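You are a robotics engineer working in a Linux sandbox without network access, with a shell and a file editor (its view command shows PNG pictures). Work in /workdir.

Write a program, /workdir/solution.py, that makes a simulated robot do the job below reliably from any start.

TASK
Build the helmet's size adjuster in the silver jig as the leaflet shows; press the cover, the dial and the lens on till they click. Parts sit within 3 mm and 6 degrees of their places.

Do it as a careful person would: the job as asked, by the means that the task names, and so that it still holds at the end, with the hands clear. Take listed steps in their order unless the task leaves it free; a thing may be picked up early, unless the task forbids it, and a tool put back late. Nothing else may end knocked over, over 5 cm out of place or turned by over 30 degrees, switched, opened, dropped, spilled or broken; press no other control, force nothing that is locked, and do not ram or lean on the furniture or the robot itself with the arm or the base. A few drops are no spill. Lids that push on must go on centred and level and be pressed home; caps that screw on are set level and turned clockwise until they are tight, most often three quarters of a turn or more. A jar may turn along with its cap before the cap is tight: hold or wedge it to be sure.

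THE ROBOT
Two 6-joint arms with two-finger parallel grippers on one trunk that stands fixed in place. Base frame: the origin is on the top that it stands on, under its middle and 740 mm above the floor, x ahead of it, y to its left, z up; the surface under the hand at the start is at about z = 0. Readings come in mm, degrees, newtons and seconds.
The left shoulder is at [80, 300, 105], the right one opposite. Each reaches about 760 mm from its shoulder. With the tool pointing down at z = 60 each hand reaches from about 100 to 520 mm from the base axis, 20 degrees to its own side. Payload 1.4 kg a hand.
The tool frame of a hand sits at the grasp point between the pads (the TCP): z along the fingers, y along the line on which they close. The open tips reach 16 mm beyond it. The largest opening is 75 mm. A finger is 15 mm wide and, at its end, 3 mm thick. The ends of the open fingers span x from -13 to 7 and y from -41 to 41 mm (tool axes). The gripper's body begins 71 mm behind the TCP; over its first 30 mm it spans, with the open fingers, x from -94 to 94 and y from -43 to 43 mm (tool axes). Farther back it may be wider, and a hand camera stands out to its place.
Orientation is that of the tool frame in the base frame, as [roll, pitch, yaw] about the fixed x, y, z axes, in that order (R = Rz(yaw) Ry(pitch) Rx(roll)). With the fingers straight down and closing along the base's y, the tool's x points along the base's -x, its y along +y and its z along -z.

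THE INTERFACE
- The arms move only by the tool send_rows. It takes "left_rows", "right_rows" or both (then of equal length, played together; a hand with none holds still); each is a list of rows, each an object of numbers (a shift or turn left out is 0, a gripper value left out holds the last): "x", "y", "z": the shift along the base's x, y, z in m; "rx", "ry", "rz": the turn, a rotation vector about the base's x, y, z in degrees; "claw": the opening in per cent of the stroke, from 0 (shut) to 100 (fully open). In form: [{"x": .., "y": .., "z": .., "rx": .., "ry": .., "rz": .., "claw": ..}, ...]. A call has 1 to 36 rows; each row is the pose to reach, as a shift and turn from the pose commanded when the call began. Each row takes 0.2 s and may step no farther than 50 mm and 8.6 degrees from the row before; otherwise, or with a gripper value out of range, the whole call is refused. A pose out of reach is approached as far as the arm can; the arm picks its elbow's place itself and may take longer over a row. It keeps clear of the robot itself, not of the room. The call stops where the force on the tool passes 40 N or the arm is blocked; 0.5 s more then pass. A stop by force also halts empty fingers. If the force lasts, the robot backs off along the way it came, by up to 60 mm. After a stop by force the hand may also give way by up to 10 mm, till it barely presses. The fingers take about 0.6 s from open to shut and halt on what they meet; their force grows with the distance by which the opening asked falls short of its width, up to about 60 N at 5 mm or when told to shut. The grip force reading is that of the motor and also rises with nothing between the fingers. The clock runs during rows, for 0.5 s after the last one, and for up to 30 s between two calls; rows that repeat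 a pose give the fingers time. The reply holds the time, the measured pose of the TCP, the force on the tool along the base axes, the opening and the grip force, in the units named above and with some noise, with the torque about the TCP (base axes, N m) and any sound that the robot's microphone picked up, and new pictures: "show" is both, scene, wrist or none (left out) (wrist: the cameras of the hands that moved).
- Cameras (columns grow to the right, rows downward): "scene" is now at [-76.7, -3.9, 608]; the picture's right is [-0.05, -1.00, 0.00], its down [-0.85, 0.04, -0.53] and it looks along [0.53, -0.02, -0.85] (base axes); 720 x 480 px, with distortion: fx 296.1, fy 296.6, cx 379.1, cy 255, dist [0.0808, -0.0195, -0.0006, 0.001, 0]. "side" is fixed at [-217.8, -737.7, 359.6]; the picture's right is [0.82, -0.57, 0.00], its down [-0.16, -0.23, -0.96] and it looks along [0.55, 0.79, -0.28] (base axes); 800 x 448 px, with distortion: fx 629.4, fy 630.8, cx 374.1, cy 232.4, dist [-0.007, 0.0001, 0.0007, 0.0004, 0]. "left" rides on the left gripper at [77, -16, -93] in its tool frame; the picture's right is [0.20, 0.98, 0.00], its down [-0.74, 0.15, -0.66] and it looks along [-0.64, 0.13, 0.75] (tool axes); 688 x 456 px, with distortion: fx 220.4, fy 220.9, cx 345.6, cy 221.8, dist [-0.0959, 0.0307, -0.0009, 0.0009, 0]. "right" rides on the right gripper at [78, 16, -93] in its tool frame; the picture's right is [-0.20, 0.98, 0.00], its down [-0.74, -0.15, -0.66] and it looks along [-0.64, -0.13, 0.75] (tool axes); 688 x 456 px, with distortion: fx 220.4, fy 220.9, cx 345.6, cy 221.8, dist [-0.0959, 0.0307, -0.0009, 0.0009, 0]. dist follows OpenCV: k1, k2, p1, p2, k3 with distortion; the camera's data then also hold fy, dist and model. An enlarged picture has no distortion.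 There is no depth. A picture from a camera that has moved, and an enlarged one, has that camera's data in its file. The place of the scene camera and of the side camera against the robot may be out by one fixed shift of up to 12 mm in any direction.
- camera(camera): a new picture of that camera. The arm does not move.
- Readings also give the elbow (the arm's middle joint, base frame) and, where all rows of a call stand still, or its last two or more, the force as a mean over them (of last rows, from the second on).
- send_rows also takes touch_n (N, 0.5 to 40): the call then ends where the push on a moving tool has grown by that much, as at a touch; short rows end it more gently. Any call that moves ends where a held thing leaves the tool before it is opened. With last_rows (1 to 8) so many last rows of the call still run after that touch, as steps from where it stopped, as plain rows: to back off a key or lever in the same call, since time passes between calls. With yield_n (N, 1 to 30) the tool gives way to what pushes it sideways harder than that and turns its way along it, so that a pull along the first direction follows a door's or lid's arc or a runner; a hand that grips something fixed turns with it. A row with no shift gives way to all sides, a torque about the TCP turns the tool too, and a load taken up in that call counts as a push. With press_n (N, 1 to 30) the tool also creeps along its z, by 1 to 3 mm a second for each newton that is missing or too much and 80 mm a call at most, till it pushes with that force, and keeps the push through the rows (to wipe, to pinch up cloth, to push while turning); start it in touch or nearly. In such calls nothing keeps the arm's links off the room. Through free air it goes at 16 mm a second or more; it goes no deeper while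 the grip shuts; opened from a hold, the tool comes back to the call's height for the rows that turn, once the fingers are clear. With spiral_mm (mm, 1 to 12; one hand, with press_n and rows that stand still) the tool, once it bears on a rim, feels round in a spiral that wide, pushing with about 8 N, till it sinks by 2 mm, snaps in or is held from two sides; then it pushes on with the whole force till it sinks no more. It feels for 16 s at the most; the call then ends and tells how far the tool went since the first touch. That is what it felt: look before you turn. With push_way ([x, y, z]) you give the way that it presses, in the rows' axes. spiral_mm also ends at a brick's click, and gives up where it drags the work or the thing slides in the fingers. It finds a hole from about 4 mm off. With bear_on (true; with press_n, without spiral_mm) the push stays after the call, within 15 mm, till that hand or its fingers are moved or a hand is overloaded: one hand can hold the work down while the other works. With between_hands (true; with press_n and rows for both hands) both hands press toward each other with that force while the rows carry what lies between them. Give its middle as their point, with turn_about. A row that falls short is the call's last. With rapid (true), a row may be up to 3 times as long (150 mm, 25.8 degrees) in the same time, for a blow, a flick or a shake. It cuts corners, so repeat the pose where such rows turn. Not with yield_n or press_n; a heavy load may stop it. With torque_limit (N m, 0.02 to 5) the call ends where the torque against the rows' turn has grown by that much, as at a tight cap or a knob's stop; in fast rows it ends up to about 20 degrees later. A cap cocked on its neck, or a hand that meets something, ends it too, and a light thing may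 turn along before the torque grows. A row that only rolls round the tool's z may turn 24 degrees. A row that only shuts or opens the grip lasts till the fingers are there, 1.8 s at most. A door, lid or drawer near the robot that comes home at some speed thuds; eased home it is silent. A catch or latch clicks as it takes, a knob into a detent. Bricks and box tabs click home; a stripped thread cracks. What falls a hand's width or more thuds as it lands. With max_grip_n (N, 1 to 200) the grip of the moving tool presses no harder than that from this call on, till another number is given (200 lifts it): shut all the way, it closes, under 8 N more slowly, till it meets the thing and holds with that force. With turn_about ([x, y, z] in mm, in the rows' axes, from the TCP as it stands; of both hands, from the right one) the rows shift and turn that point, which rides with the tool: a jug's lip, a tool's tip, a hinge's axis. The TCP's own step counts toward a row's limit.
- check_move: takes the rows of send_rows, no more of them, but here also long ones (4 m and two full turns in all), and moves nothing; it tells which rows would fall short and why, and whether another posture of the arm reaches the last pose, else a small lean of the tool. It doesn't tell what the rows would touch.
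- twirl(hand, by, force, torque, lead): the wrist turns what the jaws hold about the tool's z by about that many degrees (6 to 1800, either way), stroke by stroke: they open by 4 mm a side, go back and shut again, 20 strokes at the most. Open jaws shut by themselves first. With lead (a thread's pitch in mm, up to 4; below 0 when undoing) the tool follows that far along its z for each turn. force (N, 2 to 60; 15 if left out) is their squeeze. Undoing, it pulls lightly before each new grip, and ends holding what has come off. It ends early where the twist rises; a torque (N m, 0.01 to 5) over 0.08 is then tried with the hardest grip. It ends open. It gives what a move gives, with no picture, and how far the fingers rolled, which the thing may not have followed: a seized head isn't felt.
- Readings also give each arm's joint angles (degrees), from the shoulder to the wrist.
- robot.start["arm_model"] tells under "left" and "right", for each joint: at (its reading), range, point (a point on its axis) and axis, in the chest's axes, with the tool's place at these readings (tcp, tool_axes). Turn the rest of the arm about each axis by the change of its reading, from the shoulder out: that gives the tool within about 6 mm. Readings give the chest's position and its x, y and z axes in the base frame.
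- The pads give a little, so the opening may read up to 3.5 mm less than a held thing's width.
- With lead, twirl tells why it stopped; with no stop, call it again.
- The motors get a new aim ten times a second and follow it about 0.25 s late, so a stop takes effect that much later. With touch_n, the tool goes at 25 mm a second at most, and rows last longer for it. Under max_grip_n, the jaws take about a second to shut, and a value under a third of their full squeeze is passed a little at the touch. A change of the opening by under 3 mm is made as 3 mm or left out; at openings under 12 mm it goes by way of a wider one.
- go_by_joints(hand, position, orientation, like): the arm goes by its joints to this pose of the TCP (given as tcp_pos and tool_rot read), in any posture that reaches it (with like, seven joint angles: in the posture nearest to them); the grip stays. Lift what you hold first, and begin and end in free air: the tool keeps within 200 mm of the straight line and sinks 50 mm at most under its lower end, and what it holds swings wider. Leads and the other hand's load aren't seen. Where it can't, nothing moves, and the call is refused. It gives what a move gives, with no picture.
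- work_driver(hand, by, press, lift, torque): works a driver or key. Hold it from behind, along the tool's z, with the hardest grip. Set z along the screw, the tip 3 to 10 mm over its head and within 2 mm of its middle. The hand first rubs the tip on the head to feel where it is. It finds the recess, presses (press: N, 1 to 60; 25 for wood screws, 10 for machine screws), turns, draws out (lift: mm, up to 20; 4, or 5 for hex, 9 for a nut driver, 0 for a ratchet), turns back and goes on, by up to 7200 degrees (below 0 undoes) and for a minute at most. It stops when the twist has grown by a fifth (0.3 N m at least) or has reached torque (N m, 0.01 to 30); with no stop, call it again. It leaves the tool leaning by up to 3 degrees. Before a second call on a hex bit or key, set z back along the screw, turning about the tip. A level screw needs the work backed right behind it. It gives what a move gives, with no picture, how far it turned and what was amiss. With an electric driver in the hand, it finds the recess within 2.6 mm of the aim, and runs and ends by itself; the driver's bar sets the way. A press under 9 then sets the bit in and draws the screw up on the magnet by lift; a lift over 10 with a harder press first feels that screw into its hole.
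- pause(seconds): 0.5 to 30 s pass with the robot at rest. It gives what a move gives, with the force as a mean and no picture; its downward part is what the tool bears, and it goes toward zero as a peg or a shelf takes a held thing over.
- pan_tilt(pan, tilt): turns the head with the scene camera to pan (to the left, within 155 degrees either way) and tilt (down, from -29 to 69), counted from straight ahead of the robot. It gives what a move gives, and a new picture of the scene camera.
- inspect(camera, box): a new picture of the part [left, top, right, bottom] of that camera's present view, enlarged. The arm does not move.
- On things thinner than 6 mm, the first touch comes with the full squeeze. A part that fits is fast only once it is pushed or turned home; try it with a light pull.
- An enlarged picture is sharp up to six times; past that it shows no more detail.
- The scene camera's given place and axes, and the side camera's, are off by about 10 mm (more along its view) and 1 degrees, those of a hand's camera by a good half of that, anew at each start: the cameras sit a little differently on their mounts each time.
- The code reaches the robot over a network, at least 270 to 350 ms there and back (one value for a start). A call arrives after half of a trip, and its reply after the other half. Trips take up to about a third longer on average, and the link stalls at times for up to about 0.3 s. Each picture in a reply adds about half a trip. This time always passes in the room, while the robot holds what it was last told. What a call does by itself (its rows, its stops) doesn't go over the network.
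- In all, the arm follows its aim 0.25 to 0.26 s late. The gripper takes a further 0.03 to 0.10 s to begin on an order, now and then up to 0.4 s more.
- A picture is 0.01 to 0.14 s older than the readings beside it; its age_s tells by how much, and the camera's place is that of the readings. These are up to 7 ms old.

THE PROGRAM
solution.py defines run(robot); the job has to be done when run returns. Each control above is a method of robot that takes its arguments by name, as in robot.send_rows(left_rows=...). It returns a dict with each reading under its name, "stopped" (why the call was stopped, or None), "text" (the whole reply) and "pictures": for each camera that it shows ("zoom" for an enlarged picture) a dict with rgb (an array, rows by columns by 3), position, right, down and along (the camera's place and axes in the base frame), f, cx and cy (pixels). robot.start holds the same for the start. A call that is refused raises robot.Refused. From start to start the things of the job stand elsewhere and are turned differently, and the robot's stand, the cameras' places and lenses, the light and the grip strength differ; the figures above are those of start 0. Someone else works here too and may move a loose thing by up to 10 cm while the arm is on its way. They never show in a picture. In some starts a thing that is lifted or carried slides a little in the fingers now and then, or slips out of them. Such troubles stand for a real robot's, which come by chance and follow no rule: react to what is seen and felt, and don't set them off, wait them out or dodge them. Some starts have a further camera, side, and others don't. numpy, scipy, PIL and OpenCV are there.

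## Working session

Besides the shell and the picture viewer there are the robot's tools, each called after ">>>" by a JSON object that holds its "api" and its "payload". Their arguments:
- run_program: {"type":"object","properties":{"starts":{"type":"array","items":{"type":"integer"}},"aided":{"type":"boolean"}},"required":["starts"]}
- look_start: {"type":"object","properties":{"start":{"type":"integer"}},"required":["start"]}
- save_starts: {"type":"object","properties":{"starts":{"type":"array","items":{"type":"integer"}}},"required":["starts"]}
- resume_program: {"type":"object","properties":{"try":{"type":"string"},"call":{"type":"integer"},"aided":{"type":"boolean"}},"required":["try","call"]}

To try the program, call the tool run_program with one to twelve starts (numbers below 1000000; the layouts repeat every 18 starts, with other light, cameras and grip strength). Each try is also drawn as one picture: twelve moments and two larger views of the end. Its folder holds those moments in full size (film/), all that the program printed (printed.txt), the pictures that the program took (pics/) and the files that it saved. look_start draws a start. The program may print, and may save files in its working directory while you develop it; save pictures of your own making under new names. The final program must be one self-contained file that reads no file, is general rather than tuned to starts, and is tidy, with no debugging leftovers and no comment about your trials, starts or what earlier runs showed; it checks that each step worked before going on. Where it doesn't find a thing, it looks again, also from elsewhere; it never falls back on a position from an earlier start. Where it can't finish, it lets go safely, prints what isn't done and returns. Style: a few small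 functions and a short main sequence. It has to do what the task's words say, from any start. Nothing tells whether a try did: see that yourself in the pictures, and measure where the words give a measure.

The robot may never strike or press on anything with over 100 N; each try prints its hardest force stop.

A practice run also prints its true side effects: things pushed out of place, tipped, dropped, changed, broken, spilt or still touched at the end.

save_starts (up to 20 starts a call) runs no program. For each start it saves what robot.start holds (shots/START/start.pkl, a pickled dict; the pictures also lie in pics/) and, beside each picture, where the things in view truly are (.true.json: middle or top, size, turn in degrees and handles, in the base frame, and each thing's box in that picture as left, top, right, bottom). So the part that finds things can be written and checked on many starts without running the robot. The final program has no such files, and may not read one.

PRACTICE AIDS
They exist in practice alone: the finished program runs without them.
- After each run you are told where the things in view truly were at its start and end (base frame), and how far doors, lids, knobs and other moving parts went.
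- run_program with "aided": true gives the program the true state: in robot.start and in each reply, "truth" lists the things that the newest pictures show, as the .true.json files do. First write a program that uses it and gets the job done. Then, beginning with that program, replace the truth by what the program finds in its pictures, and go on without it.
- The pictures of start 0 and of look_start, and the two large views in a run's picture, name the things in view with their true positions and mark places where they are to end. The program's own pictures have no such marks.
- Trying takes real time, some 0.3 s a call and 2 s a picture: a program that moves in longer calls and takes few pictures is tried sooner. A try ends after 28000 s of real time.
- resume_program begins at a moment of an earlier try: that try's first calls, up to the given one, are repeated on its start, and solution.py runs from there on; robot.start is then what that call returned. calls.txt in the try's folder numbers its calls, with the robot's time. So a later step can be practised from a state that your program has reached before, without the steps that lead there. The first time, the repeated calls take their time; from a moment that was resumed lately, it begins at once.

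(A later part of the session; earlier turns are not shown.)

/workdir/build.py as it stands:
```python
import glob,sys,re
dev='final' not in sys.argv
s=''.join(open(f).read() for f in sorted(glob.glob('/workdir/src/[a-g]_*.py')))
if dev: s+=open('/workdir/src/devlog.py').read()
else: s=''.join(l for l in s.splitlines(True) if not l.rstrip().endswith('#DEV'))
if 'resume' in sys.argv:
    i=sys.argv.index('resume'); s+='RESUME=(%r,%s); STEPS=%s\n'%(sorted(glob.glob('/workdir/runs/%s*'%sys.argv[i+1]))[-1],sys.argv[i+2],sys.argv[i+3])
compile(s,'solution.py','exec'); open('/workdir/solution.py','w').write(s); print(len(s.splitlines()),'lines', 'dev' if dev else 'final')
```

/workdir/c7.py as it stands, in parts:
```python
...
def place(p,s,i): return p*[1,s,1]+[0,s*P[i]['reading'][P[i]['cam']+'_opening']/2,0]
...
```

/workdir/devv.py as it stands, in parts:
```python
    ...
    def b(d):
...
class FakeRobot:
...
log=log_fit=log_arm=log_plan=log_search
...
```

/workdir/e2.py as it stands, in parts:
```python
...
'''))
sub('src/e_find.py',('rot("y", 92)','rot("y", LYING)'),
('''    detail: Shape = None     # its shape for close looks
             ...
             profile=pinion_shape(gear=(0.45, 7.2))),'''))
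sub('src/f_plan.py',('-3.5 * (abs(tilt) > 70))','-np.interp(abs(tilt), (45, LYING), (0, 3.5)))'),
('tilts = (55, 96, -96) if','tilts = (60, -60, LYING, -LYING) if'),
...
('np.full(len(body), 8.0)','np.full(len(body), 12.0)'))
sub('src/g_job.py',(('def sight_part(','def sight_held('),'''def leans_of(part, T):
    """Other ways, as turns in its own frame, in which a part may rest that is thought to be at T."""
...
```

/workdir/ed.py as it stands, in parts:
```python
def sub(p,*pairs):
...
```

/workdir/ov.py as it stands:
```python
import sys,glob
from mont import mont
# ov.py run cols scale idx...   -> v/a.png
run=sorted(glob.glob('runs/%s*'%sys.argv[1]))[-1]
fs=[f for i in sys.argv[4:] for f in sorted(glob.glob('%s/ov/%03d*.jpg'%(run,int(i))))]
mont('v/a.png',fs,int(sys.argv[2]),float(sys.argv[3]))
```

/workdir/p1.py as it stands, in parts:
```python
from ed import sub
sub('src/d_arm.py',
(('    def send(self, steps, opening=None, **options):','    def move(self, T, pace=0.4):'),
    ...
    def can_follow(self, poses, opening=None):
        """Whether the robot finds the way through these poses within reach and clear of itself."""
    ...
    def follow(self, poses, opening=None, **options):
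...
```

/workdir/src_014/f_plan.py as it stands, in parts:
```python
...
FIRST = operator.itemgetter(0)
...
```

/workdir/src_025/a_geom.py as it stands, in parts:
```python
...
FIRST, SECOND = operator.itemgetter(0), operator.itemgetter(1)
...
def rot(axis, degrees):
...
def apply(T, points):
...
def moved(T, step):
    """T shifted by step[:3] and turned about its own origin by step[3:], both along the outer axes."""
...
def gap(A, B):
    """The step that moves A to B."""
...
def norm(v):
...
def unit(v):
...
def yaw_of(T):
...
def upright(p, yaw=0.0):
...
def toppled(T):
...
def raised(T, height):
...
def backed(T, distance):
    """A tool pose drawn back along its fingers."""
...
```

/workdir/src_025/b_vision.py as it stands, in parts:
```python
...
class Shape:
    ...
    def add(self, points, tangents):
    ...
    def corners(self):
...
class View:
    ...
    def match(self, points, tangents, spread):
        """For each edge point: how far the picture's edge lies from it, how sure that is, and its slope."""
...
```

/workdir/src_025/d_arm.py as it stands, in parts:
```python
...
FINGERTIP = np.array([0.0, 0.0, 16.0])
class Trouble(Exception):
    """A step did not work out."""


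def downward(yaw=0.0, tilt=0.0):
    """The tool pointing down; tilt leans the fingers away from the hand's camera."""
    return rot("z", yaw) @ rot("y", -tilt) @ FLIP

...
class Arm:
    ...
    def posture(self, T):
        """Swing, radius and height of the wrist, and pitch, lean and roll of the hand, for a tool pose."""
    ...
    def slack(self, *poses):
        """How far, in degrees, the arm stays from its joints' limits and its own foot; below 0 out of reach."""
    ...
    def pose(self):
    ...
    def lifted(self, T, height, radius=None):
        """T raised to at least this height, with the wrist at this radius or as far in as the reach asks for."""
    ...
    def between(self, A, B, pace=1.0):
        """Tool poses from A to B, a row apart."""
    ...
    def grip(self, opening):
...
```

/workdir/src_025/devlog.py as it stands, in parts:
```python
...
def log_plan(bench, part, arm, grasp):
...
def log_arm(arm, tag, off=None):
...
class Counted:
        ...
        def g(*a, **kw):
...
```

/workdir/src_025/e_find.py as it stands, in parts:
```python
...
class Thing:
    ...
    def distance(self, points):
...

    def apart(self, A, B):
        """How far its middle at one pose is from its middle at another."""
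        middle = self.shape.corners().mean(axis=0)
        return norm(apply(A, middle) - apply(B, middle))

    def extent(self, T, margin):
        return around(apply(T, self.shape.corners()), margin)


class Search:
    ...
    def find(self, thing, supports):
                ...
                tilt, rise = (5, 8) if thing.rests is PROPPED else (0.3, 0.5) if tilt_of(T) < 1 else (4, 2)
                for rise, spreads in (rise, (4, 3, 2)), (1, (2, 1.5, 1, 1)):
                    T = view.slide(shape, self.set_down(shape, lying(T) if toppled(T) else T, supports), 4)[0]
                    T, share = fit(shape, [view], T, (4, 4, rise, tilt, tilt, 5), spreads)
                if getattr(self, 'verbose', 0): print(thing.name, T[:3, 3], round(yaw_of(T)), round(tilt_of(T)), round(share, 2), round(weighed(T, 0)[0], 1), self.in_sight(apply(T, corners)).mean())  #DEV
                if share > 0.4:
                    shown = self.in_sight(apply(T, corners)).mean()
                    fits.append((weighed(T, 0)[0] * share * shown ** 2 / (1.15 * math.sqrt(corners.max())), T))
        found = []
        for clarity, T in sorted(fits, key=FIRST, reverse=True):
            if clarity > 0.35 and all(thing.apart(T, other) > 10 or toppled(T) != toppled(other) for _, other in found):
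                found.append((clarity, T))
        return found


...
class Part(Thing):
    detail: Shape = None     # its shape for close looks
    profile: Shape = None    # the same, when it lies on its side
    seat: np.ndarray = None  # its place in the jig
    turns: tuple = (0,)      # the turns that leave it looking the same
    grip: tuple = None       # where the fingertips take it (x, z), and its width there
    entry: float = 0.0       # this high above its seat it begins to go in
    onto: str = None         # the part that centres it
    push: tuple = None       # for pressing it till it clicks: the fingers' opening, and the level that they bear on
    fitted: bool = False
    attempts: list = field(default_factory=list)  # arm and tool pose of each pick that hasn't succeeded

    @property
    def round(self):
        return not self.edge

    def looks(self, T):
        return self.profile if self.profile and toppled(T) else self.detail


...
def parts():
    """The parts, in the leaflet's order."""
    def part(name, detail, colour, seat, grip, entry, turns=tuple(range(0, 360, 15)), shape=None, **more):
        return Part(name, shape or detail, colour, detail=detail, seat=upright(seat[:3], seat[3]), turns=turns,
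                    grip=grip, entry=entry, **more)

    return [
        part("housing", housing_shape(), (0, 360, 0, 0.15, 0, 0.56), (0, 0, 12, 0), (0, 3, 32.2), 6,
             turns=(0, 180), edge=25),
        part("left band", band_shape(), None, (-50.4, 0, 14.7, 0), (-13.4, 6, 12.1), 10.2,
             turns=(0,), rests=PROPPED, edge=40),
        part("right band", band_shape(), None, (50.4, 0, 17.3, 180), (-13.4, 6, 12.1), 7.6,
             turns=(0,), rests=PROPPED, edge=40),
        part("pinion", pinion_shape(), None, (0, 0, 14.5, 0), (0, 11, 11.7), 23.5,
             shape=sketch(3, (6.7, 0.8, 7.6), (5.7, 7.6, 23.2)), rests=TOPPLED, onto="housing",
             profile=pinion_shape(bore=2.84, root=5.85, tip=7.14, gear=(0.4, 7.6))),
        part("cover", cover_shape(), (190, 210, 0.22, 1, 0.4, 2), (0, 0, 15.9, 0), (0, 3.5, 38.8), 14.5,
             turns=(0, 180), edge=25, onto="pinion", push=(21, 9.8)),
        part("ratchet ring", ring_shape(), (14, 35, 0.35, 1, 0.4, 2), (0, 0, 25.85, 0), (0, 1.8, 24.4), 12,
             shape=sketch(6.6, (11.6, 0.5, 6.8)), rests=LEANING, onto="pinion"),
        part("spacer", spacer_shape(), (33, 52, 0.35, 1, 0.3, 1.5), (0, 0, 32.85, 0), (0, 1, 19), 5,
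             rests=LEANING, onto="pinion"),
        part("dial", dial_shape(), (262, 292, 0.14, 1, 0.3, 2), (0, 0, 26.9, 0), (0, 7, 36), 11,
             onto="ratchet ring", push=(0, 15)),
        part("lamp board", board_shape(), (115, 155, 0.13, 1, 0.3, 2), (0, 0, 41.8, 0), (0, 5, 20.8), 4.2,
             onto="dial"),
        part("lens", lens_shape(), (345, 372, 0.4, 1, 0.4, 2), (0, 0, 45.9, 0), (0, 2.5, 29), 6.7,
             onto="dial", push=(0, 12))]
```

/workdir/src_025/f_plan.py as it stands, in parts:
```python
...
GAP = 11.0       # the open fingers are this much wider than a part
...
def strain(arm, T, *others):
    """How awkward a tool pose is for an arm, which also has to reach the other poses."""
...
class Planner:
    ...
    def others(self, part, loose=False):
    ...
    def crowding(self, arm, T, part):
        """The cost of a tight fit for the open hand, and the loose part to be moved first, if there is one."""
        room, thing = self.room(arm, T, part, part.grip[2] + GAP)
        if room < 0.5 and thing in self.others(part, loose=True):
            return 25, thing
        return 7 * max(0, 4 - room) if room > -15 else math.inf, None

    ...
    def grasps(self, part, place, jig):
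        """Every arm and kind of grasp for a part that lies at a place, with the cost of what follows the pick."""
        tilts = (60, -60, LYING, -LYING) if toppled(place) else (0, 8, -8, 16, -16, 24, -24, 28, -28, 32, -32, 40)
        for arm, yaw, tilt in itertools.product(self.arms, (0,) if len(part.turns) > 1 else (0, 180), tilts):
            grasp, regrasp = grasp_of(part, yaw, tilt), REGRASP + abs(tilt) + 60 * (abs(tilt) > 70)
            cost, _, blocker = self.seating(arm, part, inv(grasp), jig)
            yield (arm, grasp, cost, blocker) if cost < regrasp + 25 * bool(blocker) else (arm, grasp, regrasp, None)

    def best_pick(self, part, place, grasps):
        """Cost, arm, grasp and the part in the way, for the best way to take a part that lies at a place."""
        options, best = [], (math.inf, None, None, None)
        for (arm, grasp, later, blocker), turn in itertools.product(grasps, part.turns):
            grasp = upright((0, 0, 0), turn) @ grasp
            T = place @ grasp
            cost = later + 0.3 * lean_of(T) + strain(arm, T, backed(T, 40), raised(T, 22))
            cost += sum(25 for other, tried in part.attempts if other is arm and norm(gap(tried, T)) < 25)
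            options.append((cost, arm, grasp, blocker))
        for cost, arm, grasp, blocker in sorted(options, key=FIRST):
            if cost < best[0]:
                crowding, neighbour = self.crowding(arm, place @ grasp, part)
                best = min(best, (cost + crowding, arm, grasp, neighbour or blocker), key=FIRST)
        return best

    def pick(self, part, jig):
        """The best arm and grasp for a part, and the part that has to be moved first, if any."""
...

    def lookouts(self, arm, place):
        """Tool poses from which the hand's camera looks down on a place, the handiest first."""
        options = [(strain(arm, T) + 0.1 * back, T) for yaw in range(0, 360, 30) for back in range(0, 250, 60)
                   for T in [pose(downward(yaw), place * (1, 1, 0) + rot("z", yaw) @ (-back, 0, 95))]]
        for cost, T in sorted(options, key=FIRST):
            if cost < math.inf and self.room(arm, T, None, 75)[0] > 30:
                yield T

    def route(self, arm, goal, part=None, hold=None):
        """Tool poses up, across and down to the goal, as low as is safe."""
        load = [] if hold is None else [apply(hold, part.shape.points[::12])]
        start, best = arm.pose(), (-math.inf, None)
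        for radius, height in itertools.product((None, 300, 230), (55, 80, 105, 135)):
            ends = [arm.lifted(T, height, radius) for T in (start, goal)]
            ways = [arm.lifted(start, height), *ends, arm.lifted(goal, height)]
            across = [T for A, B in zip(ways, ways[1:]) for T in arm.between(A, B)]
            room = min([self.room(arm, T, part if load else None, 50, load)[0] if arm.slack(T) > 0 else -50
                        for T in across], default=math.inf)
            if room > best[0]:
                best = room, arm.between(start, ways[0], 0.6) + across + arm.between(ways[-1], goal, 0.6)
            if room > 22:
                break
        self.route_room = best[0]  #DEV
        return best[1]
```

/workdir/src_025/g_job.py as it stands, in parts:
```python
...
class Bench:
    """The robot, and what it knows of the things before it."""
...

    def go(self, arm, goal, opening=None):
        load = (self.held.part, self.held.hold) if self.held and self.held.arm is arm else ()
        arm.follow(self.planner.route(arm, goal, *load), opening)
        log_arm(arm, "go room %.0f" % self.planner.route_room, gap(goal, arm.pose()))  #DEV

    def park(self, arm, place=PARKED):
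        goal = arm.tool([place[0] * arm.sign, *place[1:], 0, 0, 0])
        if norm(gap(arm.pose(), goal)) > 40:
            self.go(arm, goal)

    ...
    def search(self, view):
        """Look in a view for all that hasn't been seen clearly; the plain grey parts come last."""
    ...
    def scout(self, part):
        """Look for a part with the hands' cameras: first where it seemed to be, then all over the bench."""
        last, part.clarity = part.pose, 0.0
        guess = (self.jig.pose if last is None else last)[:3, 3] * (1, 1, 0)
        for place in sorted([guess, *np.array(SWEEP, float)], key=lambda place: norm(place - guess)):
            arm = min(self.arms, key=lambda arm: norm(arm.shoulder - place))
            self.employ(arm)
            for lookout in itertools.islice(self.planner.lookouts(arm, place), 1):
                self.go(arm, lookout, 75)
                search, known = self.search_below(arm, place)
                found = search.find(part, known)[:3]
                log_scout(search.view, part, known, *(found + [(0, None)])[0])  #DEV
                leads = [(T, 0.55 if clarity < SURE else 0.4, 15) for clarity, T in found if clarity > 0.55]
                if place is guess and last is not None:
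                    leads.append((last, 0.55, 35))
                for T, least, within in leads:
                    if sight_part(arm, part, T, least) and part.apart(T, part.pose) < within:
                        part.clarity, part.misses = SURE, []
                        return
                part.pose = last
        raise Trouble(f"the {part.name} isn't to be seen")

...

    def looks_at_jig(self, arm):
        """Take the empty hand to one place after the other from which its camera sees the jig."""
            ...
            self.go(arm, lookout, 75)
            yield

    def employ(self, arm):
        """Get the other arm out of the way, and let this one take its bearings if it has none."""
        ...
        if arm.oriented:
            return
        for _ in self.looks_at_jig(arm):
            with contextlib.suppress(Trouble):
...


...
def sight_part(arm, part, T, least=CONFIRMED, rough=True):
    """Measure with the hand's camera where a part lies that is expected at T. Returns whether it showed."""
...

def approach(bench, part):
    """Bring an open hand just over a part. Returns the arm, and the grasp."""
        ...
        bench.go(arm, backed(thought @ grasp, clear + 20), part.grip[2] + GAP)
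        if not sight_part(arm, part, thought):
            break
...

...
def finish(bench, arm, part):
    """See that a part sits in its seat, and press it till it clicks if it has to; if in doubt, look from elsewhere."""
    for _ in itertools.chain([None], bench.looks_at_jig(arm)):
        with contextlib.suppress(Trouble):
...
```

```bash
cd /workdir && python p1.py && cat > p2.py <<'E'
from ed import sub
sub('src/d_arm.py',
('''    """A step did not work out."""
''','''    """A step did not work out."""


class NoWay(Trouble):
    """An arm can't get to a pose; it hasn't moved."""
'''))
sub('src/e_find.py',
(('    def apart(self, A, B):','    def extent('),
'''    def apart(self, A, B, eye):
        """How far its middle at one pose seems, to an eye, to lie from its middle at another."""
        middle = self.shape.corners().mean(axis=0)
        return norm(np.cross(unit(apply(A, middle) - eye), apply(B, middle) - eye))

'''),
('''        found = []
        for clarity, T in sorted(fits, key=FIRST, reverse=True):
            if clarity > 0.35 and all(thing.apart(T, other) > 10 or toppled(T) != toppled(other) for _, other in found):
''','''        found, eye = [], view.T[:3, 3]
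        for clarity, T in sorted(fits, key=FIRST, reverse=True):
            if clarity > 0.35 and all(thing.apart(T, B, eye) > 10 or toppled(T) != toppled(B) for _, B in found):
'''),
('''    entry: float = 0.0 ''','''    offsets: tuple = ()      # other places along it where they can take it, to set it down anew
    entry: float = 0.0 '''),
('''that hasn't succeeded
''','''that hasn't succeeded
    barred: list = field(default_factory=list)    # the same, for picks to which there was no way
'''),
('turns=(0, 180), edge=25),','turns=(0, 180), edge=25, offsets=(-30, 30)),'),
('turns=(0, 180), edge=25, onto','turns=(0, 180), edge=25, offsets=(-30, 30), onto'))
sub('src/f_plan.py',
('''        return 7 * max(0, 4 - room) if room > -15 else math.inf, None''',
 '''        return 7 * max(0, 4 - room) if room > -15 else math.inf, None'''),
('''else (arm, grasp, regrasp, None)
''','''else (arm, grasp, regrasp, None)
            yield from ((arm, moved(grasp, (offset, 0, 0)), regrasp + 15, None) for offset in part.offsets)
'''),
('''            options.append((cost, arm, grasp, blocker))
        for cost, arm''','''            if not any(other is arm and norm(gap(tried, T)) < 7 for other, tried in part.barred):
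                options.append((cost, arm, grasp, blocker))
        for cost, arm'''),
(('    def lookouts(self',None),
'''    def lookouts(self, arm, place):
        """Tool poses from which the hand's camera looks down on a place, the handiest first."""
        options = [(strain(arm, T) + 0.1 * back + 0.2 * abs(side), T)
                   for yaw, back, side in itertools.product(range(0, 360, 30), range(0, 250, 60), (0, -70, 70))
                   for T in [pose(downward(yaw), place * (1, 1, 0) + rot("z", yaw) @ (-back, side, 95))]]
        for cost, T in sorted(options, key=FIRST):
            if cost < math.inf and -arm.sign * arm.posture(T)[0] < 70 and self.room(arm, T, None, 75)[0] > 30:
                yield T

    def routes(self, arm, goal, least, part=None, hold=None):
        """Tool poses up, across and down to the goal: the lowest roomy ways first, then those with the least room."""
        load = [] if hold is None else [apply(hold, part.shape.points[::12])]
        start, tight = arm.pose(), []
        for radius, height in itertools.product((None, 300, 230, 190), (55, 80, 105, 135)):
            ends = [arm.lifted(T, height, radius) for T in (start, goal)]
            ways = [arm.lifted(start, height), *ends, arm.lifted(goal, height)]
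            across = [T for A, B in zip(ways, ways[1:]) for T in arm.between(A, B)]
            room = min([self.room(arm, T, part if load else None, 50, load)[0] if arm.slack(T) > 0 else -50
                        for T in across], default=math.inf)
            poses = arm.between(start, ways[0], 0.6) + across + arm.between(ways[-1], goal, 0.6)
            if room > 22:
                self.route_room = room  #DEV
                yield poses
            elif room > least:
                tight.append((room, poses))
        for self.route_room, poses in sorted(tight, key=FIRST, reverse=True): yield poses  #DEV
        return  #DEV
        yield from map(SECOND, sorted(tight, key=FIRST, reverse=True))
'''))
sub('src/g_job.py',
(('    def go(self, arm, goal','    def park('),
'''    def go(self, arm, goal, opening=None, onward=(), least=-40):
        """Take a hand to a pose, from which it has to be able to go onward, with at least so much room on the way."""
        load = (self.held.part, self.held.hold) if self.held and self.held.arm is arm else ()
        for poses in self.planner.routes(arm, goal, least, *load):
            if arm.can_follow([*poses, goal, *onward], opening):
                arm.follow(poses, opening)
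                log_arm(arm, "go room %.0f" % self.planner.route_room, gap(goal, arm.pose()))  #DEV
                return
        raise NoWay(f"the {arm.side} arm finds no way")

    def looks_at(self, arm, place):
        """Take the empty hand to one pose after the other from which its camera sees a place."""
        for lookout in itertools.islice(self.planner.lookouts(arm, place), 4):
            with contextlib.suppress(NoWay):
                self.go(arm, lookout, 75, least=15)
                yield

'''),
(('    def looks_at_jig(','    def employ('),''),
('for _ in self.looks_at_jig(arm):','for _ in self.looks_at(arm, self.jig.pose[:3, 3]):'),
('bench.looks_at_jig(arm)','bench.looks_at(arm, part.pose[:3, 3])'),
('''            for lookout in itertools.islice(self.planner.lookouts(arm, place), 1):
                self.go(arm, lookout, 75)
''','''            for _ in itertools.islice(self.looks_at(arm, place), 1):
'''),
('part.apart(T, part.pose) < within','part.apart(T, part.pose, search.view.T[:3, 3]) < within'),
(('def approach(bench, part):','        if not sight_part(arm, part, thought):'),
'''def reach_for(bench, part, height):
    """Take an open hand to this height over a part, for the best grasp to which there is a way. Returns both."""
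    for _ in range(40):
        arm, grasp, _ = bench.planner.pick(part, bench.jig.pose)
        log_plan(bench, part, arm, grasp)  #DEV
        bench.employ(arm)
        T = part.pose @ grasp
        part.attempts.append((arm, T))
        try:
            bench.go(arm, backed(T, height), part.grip[2] + GAP, onward=[backed(T, -3), raised(T, 28)])
            return arm, grasp
        except NoWay:
            part.barred.append(part.attempts.pop())
    raise Trouble(f"the {part.name} is out of reach")


def approach(bench, part):
    """Bring an open hand just over a part. Returns the arm, and the grasp."""
    clear = part.shape.corners()[:, 2].max() - part.grip[1] + 3
    for _ in range(3):
        (arm, grasp), thought = reach_for(bench, part, clear + 20), part.pose
'''))
E
python p2.py && cat > t44.py <<'E'
# Monte Carlo: displaced parts, which can be picked?
from devv import *
rng=np.random.default_rng(int(sys.argv[1])); bad=[]; n=0
for k in map(int,sys.argv[1:]):
    r=FakeRobot(k); r.pan_tilt=lambda **kw:None; b=Bench(r); W=pickle.load(open('worlds/%d.pkl'%k,'rb'))
    for t in b.things: t.pose=W[t.name]
    P,J=b.planner,b.jig.pose
    for part in b.parts:
        home=part.pose; G=list(P.grasps(part,np.eye(4),J)); G0=[g for g in G if abs(apply(g[1],FINGERTIP)[0]-part.grip[0])<5]
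        for _ in range(14):
            d=rot('z',rng.uniform(0,360))@(rng.uniform(40,100),0,0)
            part.pose=upright((*(home[:2,3]+d[:2]),0),yaw_of(home)+rng.uniform(-20,20))
            if min(t.distance(apply(part.pose,part.shape.points[::4])+(0,0,1)).min() for t in P.others(part) if t is not b.stand)<3: continue
            n+=1; res=[]
            for GG in (G0,G):
                c,arm,grasp,bl=P.best_pick(part,part.pose,GG)
                room=P.room(arm,part.pose@grasp,part,part.grip[2]+GAP) if arm else (-99,None)
                cross=arm is not None and room[1] is b.stand and norm(part.pose[:2,3]-(60,-300*arm.sign))<160
                ok=arm is not None and (room[0]>(8 if cross else -10 if room[1] is b.stand else -1) or bl is not None)
                res.append((ok,c,room[0],room[1] and room[1].name,arm and arm.side))
                if ok or not part.offsets: break
            if not res[0][0]: print(k,part.name,part.pose[:2,3].round(),round(yaw_of(part.pose)),*['%s c%.0f r%.0f %s %s;'%x for x in res],flush=True)
        part.pose=J@part.seat; part.fitted=True
print('n',n)
E
time bash par.sh t44.py
```

```text
0 cover [145. 229.] -179 False c206 r-15 robot left; True c83 r4 robot left;
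0 cover [110. 359.] -163 False cinf r-99 None None; False c205 r-12 robot left;
0 cover [140. 277.] -165 False cinf r-99 None None; True c164 r-7 robot left;
0 cover [140. 295.] -146 False cinf r-99 None None; False c208 r-13 robot left;
0 cover [149. 284.] -155 False cinf r-99 None None; True c142 r-4 robot left;
0 cover [118. 265.] -147 False cinf r-99 None None; False cinf r-99 None None;
0 dial [ 138. -317.] 20 False cinf r-99 None None;
0 dial [ 131. -290.] -17 False cinf r-99 None None;
1 left band [133. 289.] 130 False c207 r-12 robot right;
1 cover [587. 187.] -27 False c152 r-6 leaflet left; True c106 r2 leaflet left;
1 cover [585. 207.] -28 False c141 r-5 leaflet left; True c85 r6 leaflet left;
1 lamp board [  93. -187.] 9 False c36 r1 robot left;
1 lamp board [  99. -181.] 4 False c14 r6 robot left;
2 right band [146. 327.] 57 False cinf r-99 None None;
2 right band [137. 373.] 57 False cinf r-99 None None;
2 right band [165. 333.] 59 False cinf r-99 None None;
2 right band [125. 386.] 52 False cinf r-99 None None;
4 housing [ -5. 233.] 18 False cinf r-99 None None; False cinf r-99 None None;
4 housing [ 78. 227.] 30 False cinf r-99 None None; False cinf r-99 None None;
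4 housing [ 62. 195.] 36 False c204 r-13 robot right; True c163 r-7 robot left;
4 housing [ 94. 185.] 50 False c159 r-8 robot right; False c159 r-8 robot right;
4 cover [104. 180.] -170 False c12 r4 robot right; False c12 r4 robot right;
4 cover [138. 288.] 164 False cinf r-99 None None; True c117 r0 robot left;
4 cover [110. 307.] 176 False cinf r-99 None None; False cinf r-99 None None;
4 cover [150. 290.] 157 False cinf r-99 None None; True c89 r7 None left;
4 cover [ 70. 226.] 172 False cinf r-99 None None; False cinf r-99 None None;
4 dial [203.  81.] 2 False c44 r-2 jig left;
4 dial [196.  96.] -9 False c44 r-2 jig left;
5 housing [164. 293.] -73 False c218 r-15 robot right; True c127 r-4 left band right;
5 housing [154. 333.] -51 False cinf r-99 None None; False c221 r-14 robot left;
5 housing [130. 348.] -67 False cinf r-99 None None; False cinf r-99 None None;
5 housing [158. 286.] -69 False cinf r-99 None None; True c127 r-4 left band right;
6 housing [ 58. 358.] 51 False cinf r-99 None None; False cinf r-99 None None;
6 housing [ 10. 403.] 23 False cinf r-99 None None; False cinf r-99 None None;
6 housing [ 29. 397.] 29 False cinf r-99 None None; False c222 r-14 robot left;
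6 left band [ 99. 190.] 71 False c103 r-0 robot right;
6 cover [108. 232.] 63 False cinf r-99 None None; False c218 r-13 robot right;
6 cover [146. 275.] 73 False cinf r-99 None None; False cinf r-99 None None;
6 cover [173. 284.] 80 False c122 r-2 robot right; False c122 r-2 robot right;
6 cover [102. 250.] 69 False cinf r-99 None None; False cinf r-99 None None;
6 cover [122. 224.] 63 False cinf r-99 None None; False c143 r-2 robot right;
6 cover [ 97. 213.] 93 False c113 r0 robot right; True c83 r4 robot left;
6 cover [ 75. 240.] 81 False cinf r-99 None None; False c144 r-2 robot right;
7 right band [148. 285.] 114 False c202 r-12 robot right;
7 right band [144. 313.] 92 False cinf r-99 None None;
7 right band [128. 238.] 109 False c87 r4 robot right;
7 dial [ 121. -280.] -10 False cinf r-99 None None;
7 dial [ 151. -300.] -16 False cinf r-99 None None;
7 dial [  79. -220.] -1 False c165 r-7 robot left;
n 863
9 housing [ 76. 207.] -137 False cinf r-99 None None; False c206 r-13 robot left;
9 housing [114. 260.] -128 False cinf r-99 None None; False cinf r-99 None None;
9 housing [ 50. 148.] -136 False c121 r-11 robot left; False c121 r-11 robot left;
9 housing [ 88. 236.] -120 False cinf r-99 None None; False cinf r-99 None None;
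9 housing [149. 242.] -114 False c170 r-11 robot right; False c158 r-4 robot right;
10 dial [ 109. -176.] -1 False c10 r8 robot left;
10 dial [  24. -173.] -8 False c11 r8 robot left;
10 dial [  71. -197.] -12 False c85 r7 robot left;
10 lens [ 129. -223.] 20 False c128 r-3 robot left;
10 lens [ 128. -260.] -17 False c202 r-12 robot left;
11 housing [579. 179.] 62 False cinf r-99 None None; False cinf r-99 None None;
11 housing [586. 260.] 85 False cinf r-99 None None; False cinf r-99 None None;
11 left band [  93. -192.] 9 False cinf r-99 None None;
11 left band [ 133. -208.] 8 False cinf r-99 None None;
11 cover [142. 259.] 160 False cinf r-99 None None; True c84 r5 robot left;
11 cover [136. 273.] 149 False cinf r-99 None None; True c102 r2 robot left;
11 cover [134. 317.] 160 False cinf r-99 None None; False c215 r-13 robot left;
11 cover [120. 302.] 180 False cinf r-99 None None; False cinf r-99 None None;
12 pinion [ 157. -226.] -5 False c66 r6 robot left;
12 cover [649. 242.] -119 False cinf r-99 None None; False cinf r-99 None None;
12 cover [662. 243.] -137 False cinf r-99 None None; False cinf r-99 None None;
12 cover [599. 162.] -130 False cinf r-99 None None; False cinf r-99 None None;
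12 cover [553. 216.] -114 False c115 r-5 leaflet left; True c74 r5 leaflet left;
12 cover [635. 226.] -139 False c217 r-14 leaflet left; False c217 r-14 leaflet left;
13 left band [100. 214.] -164 False cinf r-99 None None;
13 left band [121. 282.] -179 False cinf r-99 None None;
13 left band [ 96. 242.] -172 False cinf r-99 None None;
13 left band [102. 278.] -163 False cinf r-99 None None;
13 left band [129. 214.] -163 False c180 r-11 robot left;
13 left band [ 99. 258.] 172 False cinf r-99 None None;
13 cover [42. 36.] -16 False cinf r-99 None None; True c139 r-3 robot left;
13 cover [61. 15.] -40 False c215 r-15 robot right; True c112 r1 robot right;
13 cover [88. 40.] -41 False c112 r-11 robot right; True c104 r1 left band right;
14 dial [ 296. -143.] -16 False c39 r-1 jig right;
14 lamp board [ 146. -343.] 0 False c203 r-11 robot right;
15 housing [163. 251.] 53 False c130 r-4 robot right; False c130 r-4 robot right;
16 housing [173. 308.] -59 False c200 r-13 robot left; True c105 r2 robot left;
16 housing [141. 268.] -75 False cinf r-99 None None; False c146 r-2 robot right;
16 pinion [ 110. -310.] -4 False cinf r-99 None None;
16 lamp board [ 119. -199.] -14 False c53 r0 robot left;
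16 lamp board [  95. -182.] 9 False c11 r6 robot left;
16 lamp board [ 119. -229.] 0 False c100 r2 robot left;
17 right band [134. 273.] -51 False cinf r-99 None None;
17 right band [170. 288.] -73 False c202 r-12 robot right;
17 right band [143. 270.] -65 False cinf r-99 None None;
17 right band [157. 288.] -82 False cinf r-99 None None;
17 cover [168. 316.] -52 False cinf r-99 None None; True c119 r-0 robot left;
17 cover [144. 309.] -50 False cinf r-99 None None; False cinf r-99 None None;
17 cover [172. 329.] -28 False c178 r-11 robot left; True c83 r7 None left;
17 cover [157. 301.] -23 False cinf r-99 None None; True c89 r3 robot left;
17 dial [376.  31.] 8 False c49 r-2 jig right;
17 lens [ 107. -188.] 0 False c25 r3 robot left;
17 lens [ 126. -199.] -5 False c30 r4 robot left;
17 lens [  56. -172.] 5 False c13 r4 robot left;
n 817
real	0m55.010s
user	1m47.282s
sys	0m0.110s
```

```bash
cd /workdir && cat > t45.py <<'E'
from devv import *
import re
runs=sorted(glob.glob('runs/01[3-9]*/log.txt')+glob.glob('runs/02[2-5]*/log.txt')); n=0
for f in runs:
    L=open(f).read().split('\n')
    if not L[0].strip().startswith(('go','stand')) : continue
    n+=1
    last={}; held=set(); ev=[]
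    for l in L:
        m=re.match(r'\s+#\d+ (.*) held',l)
        if m: held.add(m[1])
        m=re.match(r'\s+#\d+ search (.*)',l)
        if m:
            for name,c,x,y in re.findall(r'([a-z ]+?) ([\d.]+) \((-?\d+),(-?\d+),',m[1]):
                name=name.strip(); p=np.array([x,y],float)
                if float(c)<1.2 or name in held: continue
                if name in last and norm(p-last[name])>18: ev.append('%s %s->%s d%.0f'%(name,last[name].astype(int),p.astype(int),norm(p-last[name])))
                last[name]=p
    tr=[l[8:] for l in L if l.startswith('TROUBLE')]
    if ev or any("isn't where" in t or 'left the tool' in t for t in tr): print(f.split('/')[1],ev,tr[:3])
print(n)
E
python t45.py | cut -c1-260
```

```text
013_start38 ['cover [158 480]->[166 578] d98'] ["the right band isn't where it was", "the right band isn't where it was", "the right band isn't where it was"]
013_start40 ['right band [233 353]->[240  61] d292'] ["the left band doesn't sit right"]
014_start37 ['right band [267 404]->[264 477] d73'] ["the right band isn't where it seemed to be", "the dial doesn't sit right", "the dial isn't to be seen"]
014_start42 ['cover [168 224]->[212 195] d53'] ["the cover isn't where it seemed to be"]
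014_start52 ['left band [225 378]->[372 120] d297', 'right band [372 119]->[223 376] d297', 'left band [372 120]->[226 380] d298', 'left band [226 380]->[372 120] d298'] ["the housing isn't where it seemed to be", "the housing isn't where it seemed to be", "th
014_start65 ['left band [186 156]->[ 182 -151] d307', 'right band [ 182 -151]->[188 158] d309', 'left band [ 182 -151]->[185 156] d307', 'right band [188 158]->[ 182 -151] d309', 'left band [185 156]->[ 182 -151] d307', 'right band [ 182 -151]->[185 156] d307'
017_start65 [] ["the pinion isn't where it seemed to be", 'the pinion is out of reach', "the fingers don't get round the pinion"]
017_start83 [] ["the pinion isn't to be seen", "the fingers don't get round the pinion", "the spacer isn't where it seemed to be"]
018_start55 ['housing [462  67]->[455 -25] d92'] ["the housing isn't where it seemed to be"]
018_start61 ['right band [389 241]->[158 250] d231'] ["the right band isn't where it seemed to be"]
018_start63 ['dial [ 164 -125]->[ 212 -143] d51'] ["the housing isn't where it seemed to be", "the dial isn't where it seemed to be"]
022_start101 ['dial [183 -43]->[205  45] d91'] ["the dial isn't where it seemed to be"]
022_start119 ['lamp board [ 255 -428]->[ 238 -420] d19'] ["the pinion isn't where it was", "the pinion isn't where it was", "the fingers don't get round the pinion"]
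022_start70 ['pinion [ 178 -355]->[ 262 -306] d97'] ["the pinion isn't where it seemed to be"]
022_start75 ['housing [445  44]->[481 124] d88'] ["the housing isn't where it seemed to be"]
022_start76 [] ["the cover isn't where it seemed to be"]
022_start83 [] ["the fingers don't get round the pinion", "the pinion isn't where it was", "the fingers don't get round the pinion"]
024_start155 ['dial [183 -43]->[ 206 -101] d62'] ["the fingers don't get round the pinion"]
024_start173 ['right band [ 182 -151]->[208 104] d256'] ["the right band isn't where it seemed to be"]
025_start209 ['cover [196 257]->[ 88 236] d110'] ["the cover isn't where it seemed to be", "the right arm doesn't get to its place", "the right arm doesn't get to its place"]
025_start227 ['lamp board [ 255 -429]->[ 172 -442] d84'] ["the lamp board isn't where it seemed to be"]
025_start86 ['lamp board [ 192 -423]->[  98 -451] d98'] ["the lamp board isn't where it seemed to be"]
025_start90 [] ["the fingers don't get round the housing", "the fingers don't get round the housing", "the right band isn't where it was"]
025_start92 [] ['the left arm was stopped (stopped in row 5 (left hand): the held thing left the tool; the commanded pose is now the measured one)']
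76
```

```bash
cd /workdir && python build.py resume 025_start209 221 1
```

```text
1766 lines dev
```

>>> {"api": "resume_program", "payload": {"try": "025_start209", "call": 221}}

```text
start 209: the program crashed; ended at 867 s after 238 calls; force stops 0; side effects: none; picture: runs/027_start209/film.png
truly, at the start (base frame, mm): adjuster housing middle [519.0, 191.0, 13.0], turned -102.0 degrees; toothed band middle [181.0, -150.0, 14.0], turned 19.0 degrees; toothed band middle [189.0, 159.0, 7.0], turned 101.0 degrees; pinion middle [313.0, -322.0, 7.0], turned -85.0 degrees; ratchet ring middle [352.0, -388.0, 14.0], turned -86.0 degrees; brass spacer middle [355.0, -430.0, 17.0], turned -90.0 degrees; lamp board middle [255.0, -429.0, 5.0], turned 113.0 degrees; adjuster cover middle [195.0, 256.0, 5.0], turned 160.0 degrees; ribbed dial middle [183.0, -43.0, 10.0], turned -114.0 degrees; lamp lens middle [431.0, -391.0, 6.0], turned 166.0 degrees; leaflet middle [559.0, -90.0, 133.0], turned -90.0 degrees
truly, at the end (base frame, mm): adjuster housing middle [290.0, -90.0, 25.0], turned -90.0 degrees; toothed band middle [290.0, -39.0, 22.0], turned -90.0 degrees; toothed band middle [290.0, -141.0, 25.0], turned 91.0 degrees; pinion middle [291.0, -90.0, 27.0], turned -150.0 degrees; ratchet ring middle [352.0, -388.0, 14.0], turned -86.0 degrees; brass spacer middle [355.0, -430.0, 17.0], turned -90.0 degrees; lamp board middle [255.0, -429.0, 5.0], turned 113.0 degrees; adjuster cover middle [99.0, 249.0, 5.0], turned 145.0 degrees; ribbed dial middle [183.0, -43.0, 10.0], turned -114.0 degrees; lamp lens middle [431.0, -391.0, 6.0], turned 166.0 degrees
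Trying again, as the cover is out of reach.
Trying again, as the cover is out of reach.
Trying again, as the cover is out of reach.
Trying again, as the cover is out of reach.
Trying again, as the cover is out of reach.
Trying again, as the cover is out of reach.
Trying again, as the cover is out of reach.
Trying again, as the cover is out of reach.
Trying again, as the cover is out of reach.
Trying again, as the cover is out of reach.
Trying again, as the cover is out of reach.
Trying again, as the cover is out of reach.
Trying again, as the cover is out of reach.
Trying again, as the cover is out of reach.
Traceback (most recent call last):
  File "solution.py", line 1676, in run
    if RESUME: return resume(robot)  #DEV
                      ~~~~~~^^^^^^^
  File "solution.py", line 1765, in resume
    log('==', part.name); fit_part(bench, part)
                          ~~~~~~~~^^^^^^^^^^^^^
  File "solution.py", line 1660, in fit_part
    raise Trouble(f"the {part.name} could not be fitted")
<run_path>.Trouble: the cover could not be fitted
```

```bash
cd /workdir && cut -c1-250 runs/027_start209/log.txt | head -30 | sed -e 's/  */ /g'
```

```text
== cover
 snapshot call 222
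 plan cover right cost 92 tilt 32 lean 32 room 5.1 [ 78.2 493.8 110.5 -14.2 29.0 63.1]
 CHECK 25 [ 78.2 493.8 138.5 -14.2 29.0 63.1] right hand would fall short: row 16 (row 16: joint 4, 6 at its end (1 is at the shoulder); short by 40.0 mm and 190.0 degrees; another posture of the arm reaches the last pose)
 CHECK 25 [ 78.2 493.8 138.5 -14.2 29.0 63.1] right hand would fall short: row 16 (row 16: joint 6 at its end (1 is at the shoulder); short by 39.0 mm and 191.0 degrees; another posture of the arm reaches the last pose)
 CHECK 25 [ 78.2 493.8 138.5 -14.2 29.0 63.1] right hand would fall short: row 14 (row 14: joint 6 at its end (1 is at the shoulder); short by 34.0 mm and 190.0 degrees; another posture of the arm reaches the last pose)
 CHECK 26 [ 78.2 493.8 138.5 -14.2 29.0 63.1] right hand would fall short: row 14 (row 14: joint 6 at its end (1 is at the shoulder); short by 27.0 mm and 191.0 degrees; another posture of the arm reaches the last pose)
 CHECK 24 [ 78.2 493.8 138.5 -14.2 29.0 63.1] right hand would fall short: row 14 (row 14: joint 6 at its end (1 is at the shoulder); short by 35.0 mm and 189.0 degrees; another posture of the arm reaches the last pose)
 CHECK 25 [ 78.2 493.8 138.5 -14.2 29.0 63.1] right hand would fall short: row 14 (row 14: joint 6 at its end (1 is at the shoulder); short by 27.0 mm and 190.0 degrees; another posture of the arm reaches the last pose)
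 CHECK 24 [ 78.2 493.8 138.5 -14.2 29.0 63.1] right hand would fall short: row 15 (row 15: joint 6 at its end (1 is at the shoulder); short by 39.0 mm and 192.0 degrees; another posture of the arm reaches the last pose)
 CHECK 23 [ 78.2 493.8 138.5 -14.2 29.0 63.1] right hand would fall short: row 13 (row 13: joint 6 at its end (1 is at the shoulder); short by 35.0 mm and 190.0 degrees; another posture of the arm reaches the last pose)
 CHECK 25 [ 78.2 493.8 138.5 -14.2 29.0 63.1] right hand would fall short: row 14 (row 14: joint 6 at its end (1 is at the shoulder); short by 27.0 mm and 191.0 degrees; another posture of the arm reaches the last pose)
 CHECK 24 [ 78.2 493.8 138.5 -14.2 29.0 63.1] right hand would fall short: row 16 (row 16: joint 6 at its end (1 is at the shoulder); short by 39.0 mm and 191.0 degrees; another posture of the arm reaches the last pose)
 CHECK 24 [ 78.2 493.8 138.5 -14.2 29.0 63.1] right hand would fall short: row 14 (row 14: joint 6 at its end (1 is at the shoulder); short by 27.0 mm and 190.0 degrees; another posture of the arm reaches the last pose)
 CHECK 23 [ 78.2 493.8 138.5 -14.2 29.0 63.1] right hand would fall short: row 14 (row 14: joint 6 at its end (1 is at the shoulder); short by 35.0 mm and 189.0 degrees; another posture of the arm reaches the last pose)
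 plan cover right cost 93 tilt 32 lean 32 room 5.1 [ 69.8 469.7 63.8 -9.5 30.7 -107.4]
 go room 22 [-0.1 4.1 2.3 0.1 -0.1 -0.2] F [-1.8, -5.5, -1.9] open 49.3
 #1 cover rough 0.90 [ 15.9 24.6 -23.1 -1.5 1.2 -0.1] at [104.1 260.4 8.1] tilt 2
 plan cover right cost 135 tilt 40 lean 40 room -0.6 [ 74.3 517.7 77.7 -14.4 37.9 65.0]
 CHECK 30 [ 74.3 517.7 105.7 -14.4 37.9 65.0] right hand would fall short: row 29, 30 (row 29: the arm would meet the robot's body; short by 26.0 mm and 0.0 degrees; no clear posture reaches the last pose from here)
 CHECK 32 [ 74.3 517.7 105.7 -14.4 37.9 65.0] right hand would fall short: row 31, 32 (row 31: the arm would meet the robot's body; short by 25.0 mm and 0.0 degrees; no clear posture reaches the last pose from here)
 CHECK 34 [ 74.3 517.7 105.7 -14.4 37.9 65.0] right hand would fall short: row 33, 34 (row 33: the arm would meet the robot's body; short by 27.0 mm and 0.0 degrees; no clear posture reaches the last pose from here)
 CHECK 28 [ 74.3 517.7 105.7 -14.4 37.9 65.0] right hand would fall short: row 20, 21, 22, 23, 24, 25, 26, 27, 28 (row 20: the arm would meet the robot's body; short by 6.0 mm and 9.0 degrees; no clear posture reaches the last pose from here)
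 CHECK 22 [ 74.3 517.7 105.7 -14.4 37.9 65.0] right hand would fall short: row 22 (row 22: the arm would meet the robot's body; short by 17.0 mm and 0.0 degrees; no clear posture reaches the last pose from here)
 CHECK 24 [ 74.3 517.7 105.7 -14.4 37.9 65.0] right hand would fall short: row 24 (row 24: the arm would meet the robot's body; short by 15.0 mm and 0.0 degrees; no clear posture reaches the last pose from here)
 CHECK 21 [ 74.3 517.7 105.7 -14.4 37.9 65.0] right hand would fall short: row 7, 8, 9, 21 (row 7: the arm would meet the robot's body; short by 10.0 mm and 15.0 degrees; no clear posture reaches the last pose from here)
 CHECK 23 [ 74.3 517.7 105.7 -14.4 37.9 65.0] right hand would fall short: row 4, 5, 6, 7, 8, 9, 10, 11, 12, 13, 14, 15, 16, 17, 23 (row 4: the arm would meet the robot's body; short by 5.0 mm and 0.0 degrees; no clear posture reaches the last pos
 CHECK 21 [ 74.3 517.7 105.7 -14.4 37.9 65.0] right hand would fall short: row 6, 7, 8, 9, 10, 11, 12, 13, 14, 15, 21 (row 6: the arm would meet the robot's body; short by 5.0 mm and 7.0 degrees; no clear posture reaches the last pose from here)
 CHECK 20 [ 74.3 517.7 105.7 -14.4 37.9 65.0] right hand would fall short: row 6, 7, 8, 9, 10, 11, 12, 13, 14, 15, 16, 17, 20 (row 6: the arm would meet the robot's body; short by 10.0 mm and 15.0 degrees; no clear posture reaches the last pose fr
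 CHECK 22 [ 74.3 517.7 105.7 -14.4 37.9 65.0] right hand would fall short: row 4, 5, 6, 7, 8, 9, 10, 11, 12, 13, 14, 15, 16, 22 (row 4: the arm would meet the robot's body; short by 49.0 mm and 0.0 degrees; no clear posture reaches the last pose f
```

```bash
cd /workdir && cut -c1-250 runs/027_start209/log.txt | grep -v CHECK | head -40 | sed -e 's/  */ /g'; python ov.py 027_start209 2 1 1 2
```

```text
== cover
 snapshot call 222
 plan cover right cost 92 tilt 32 lean 32 room 5.1 [ 78.2 493.8 110.5 -14.2 29.0 63.1]
 plan cover right cost 93 tilt 32 lean 32 room 5.1 [ 69.8 469.7 63.8 -9.5 30.7 -107.4]
 go room 22 [-0.1 4.1 2.3 0.1 -0.1 -0.2] F [-1.8, -5.5, -1.9] open 49.3
 #1 cover rough 0.90 [ 15.9 24.6 -23.1 -1.5 1.2 -0.1] at [104.1 260.4 8.1] tilt 2
 plan cover right cost 135 tilt 40 lean 40 room -0.6 [ 74.3 517.7 77.7 -14.4 37.9 65.0]
 plan cover right cost 202 tilt 32 lean 32 room -11.6 [ 68.9 502.2 40.3 -7.3 31.4 -106.6]
TROUBLE the cover is out of reach
 go room 20 [ 1.0 0.3 -0.5 0.3 -0.3 -0.3] F [-1.1, -0.7, -0.3] open 49.3
 stand 0.81 [ -7.5 -10.3 6.6 -0.3 -0.5 0.5]
 #2 search leaflet 5.3 (463,-90,-0 t1); jig 5.6 (291,-90,0 t0); rail tray 6.1 (371,189,-2 t1); peg tray 5.5 (354,-369,0 t0); cover 1.3 (88,236,31 t0); ratchet ring 5.2 (352,-386,10 t24); spacer 2.4 (356,-431,12 t3); dial 5.5 (183,-43,0 t0); lamp boa
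 snapshot call 275
 plan cover right cost 93 tilt 32 lean 32 room 5.0 [ 69.8 469.7 63.6 -9.5 30.8 -107.4]
 go room 22 [ 0.5 -0.8 0.8 0.1 -0.5 0.2] F [0.5, -0.6, 0.3] open 49.3
 #3 cover rough 0.90 [ 16.8 24.5 -22.9 -1.0 0.8 -0.3] at [105.0 260.4 8.2] tilt 1
TROUBLE the cover is out of reach
 go room 23 [ 2.1 -0.4 -3.9 0.6 0.0 -0.4] F [-0.3, -0.3, 0.5] open 49.3
 stand 0.81 [ -7.5 -10.3 6.6 -0.3 -0.5 0.5]
 #4 search leaflet 5.4 (463,-90,-0 t1); jig 5.6 (291,-90,0 t0); rail tray 6.1 (371,189,-2 t1); peg tray 5.5 (354,-369,0 t0); cover 1.3 (88,236,31 t0); ratchet ring 5.3 (352,-386,10 t24); spacer 2.4 (356,-431,12 t3); dial 5.5 (183,-43,0 t0); lamp boa
 snapshot call 288
 plan cover right cost 93 tilt 32 lean 32 room 5.1 [ 69.8 469.7 63.8 -9.5 30.8 -107.3]
 go room 22 [-3.2 0.7 5.1 -0.1 -0.7 0.4] F [0.2, 0.8, 0.3] open 49.3
 #5 cover rough 0.91 [ 15.2 25.1 -23.0 0.5 0.3 -0.1] at [103.5 260.8 8.2] tilt 1
 plan cover right cost 202 tilt 32 lean 33 room -10.9 [ 77.0 520.0 86.7 -14.1 29.7 64.3]
TROUBLE the cover is out of reach
 go room 23 [ 1.7 -1.0 -3.0 0.3 -0.1 -0.5] F [0.1, -1.0, 0.1] open 49.3
 stand 0.81 [ -7.5 -10.3 6.6 -0.3 -0.5 0.5]
 #6 search leaflet 5.3 (463,-90,-0 t1); jig 5.6 (291,-90,0 t0); rail tray 6.1 (371,189,-2 t1); peg tray 5.5 (354,-369,0 t0); cover 1.4 (88,236,31 t0); ratchet ring 5.3 (352,-386,10 t24); spacer 2.4 (356,-431,12 t4); dial 5.5 (183,-43,0 t0); lamp boa
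 snapshot call 313
 plan cover right cost 93 tilt 32 lean 32 room 4.8 [ 69.8 469.7 63.5 -9.5 30.8 -107.4]
 go room 22 [-2.3 1.1 4.5 0.0 -0.4 0.2] F [1.1, 1.1, 0.1] open 49.3
 #7 cover rough 0.91 [ 14.9 24.9 -22.4 -1.0 1.0 -0.0] at [103.2 260.8 8.5] tilt 1
TROUBLE the cover is out of reach
 go room 22 [ 2.7 -1.1 -3.7 0.4 -0.3 -0.1] F [-0.1, -0.2, -0.3] open 49.3
 stand 0.82 [ -7.5 -10.3 6.6 -0.3 -0.5 0.5]
 #8 search leaflet 5.4 (463,-90,-0 t1); jig 5.6 (291,-90,0 t0); rail tray 6.1 (371,189,-2 t1); peg tray 5.5 (354,-369,0 t0); cover 1.3 (88,236,31 t0); ratchet ring 5.3 (352,-386,10 t24); spacer 2.3 (356,-431,12 t3); dial 5.4 (183,-43,0 t0); lamp boa
 snapshot call 326
 plan cover right cost 93 tilt 32 lean 32 room 4.9 [ 69.8 469.7 63.6 -9.5 30.7 -107.4]
 go room 22 [-4.2 -0.0 1.1 -0.3 -0.2 0.3] F [-0.5, 0.6, 0.1] open 49.3
```

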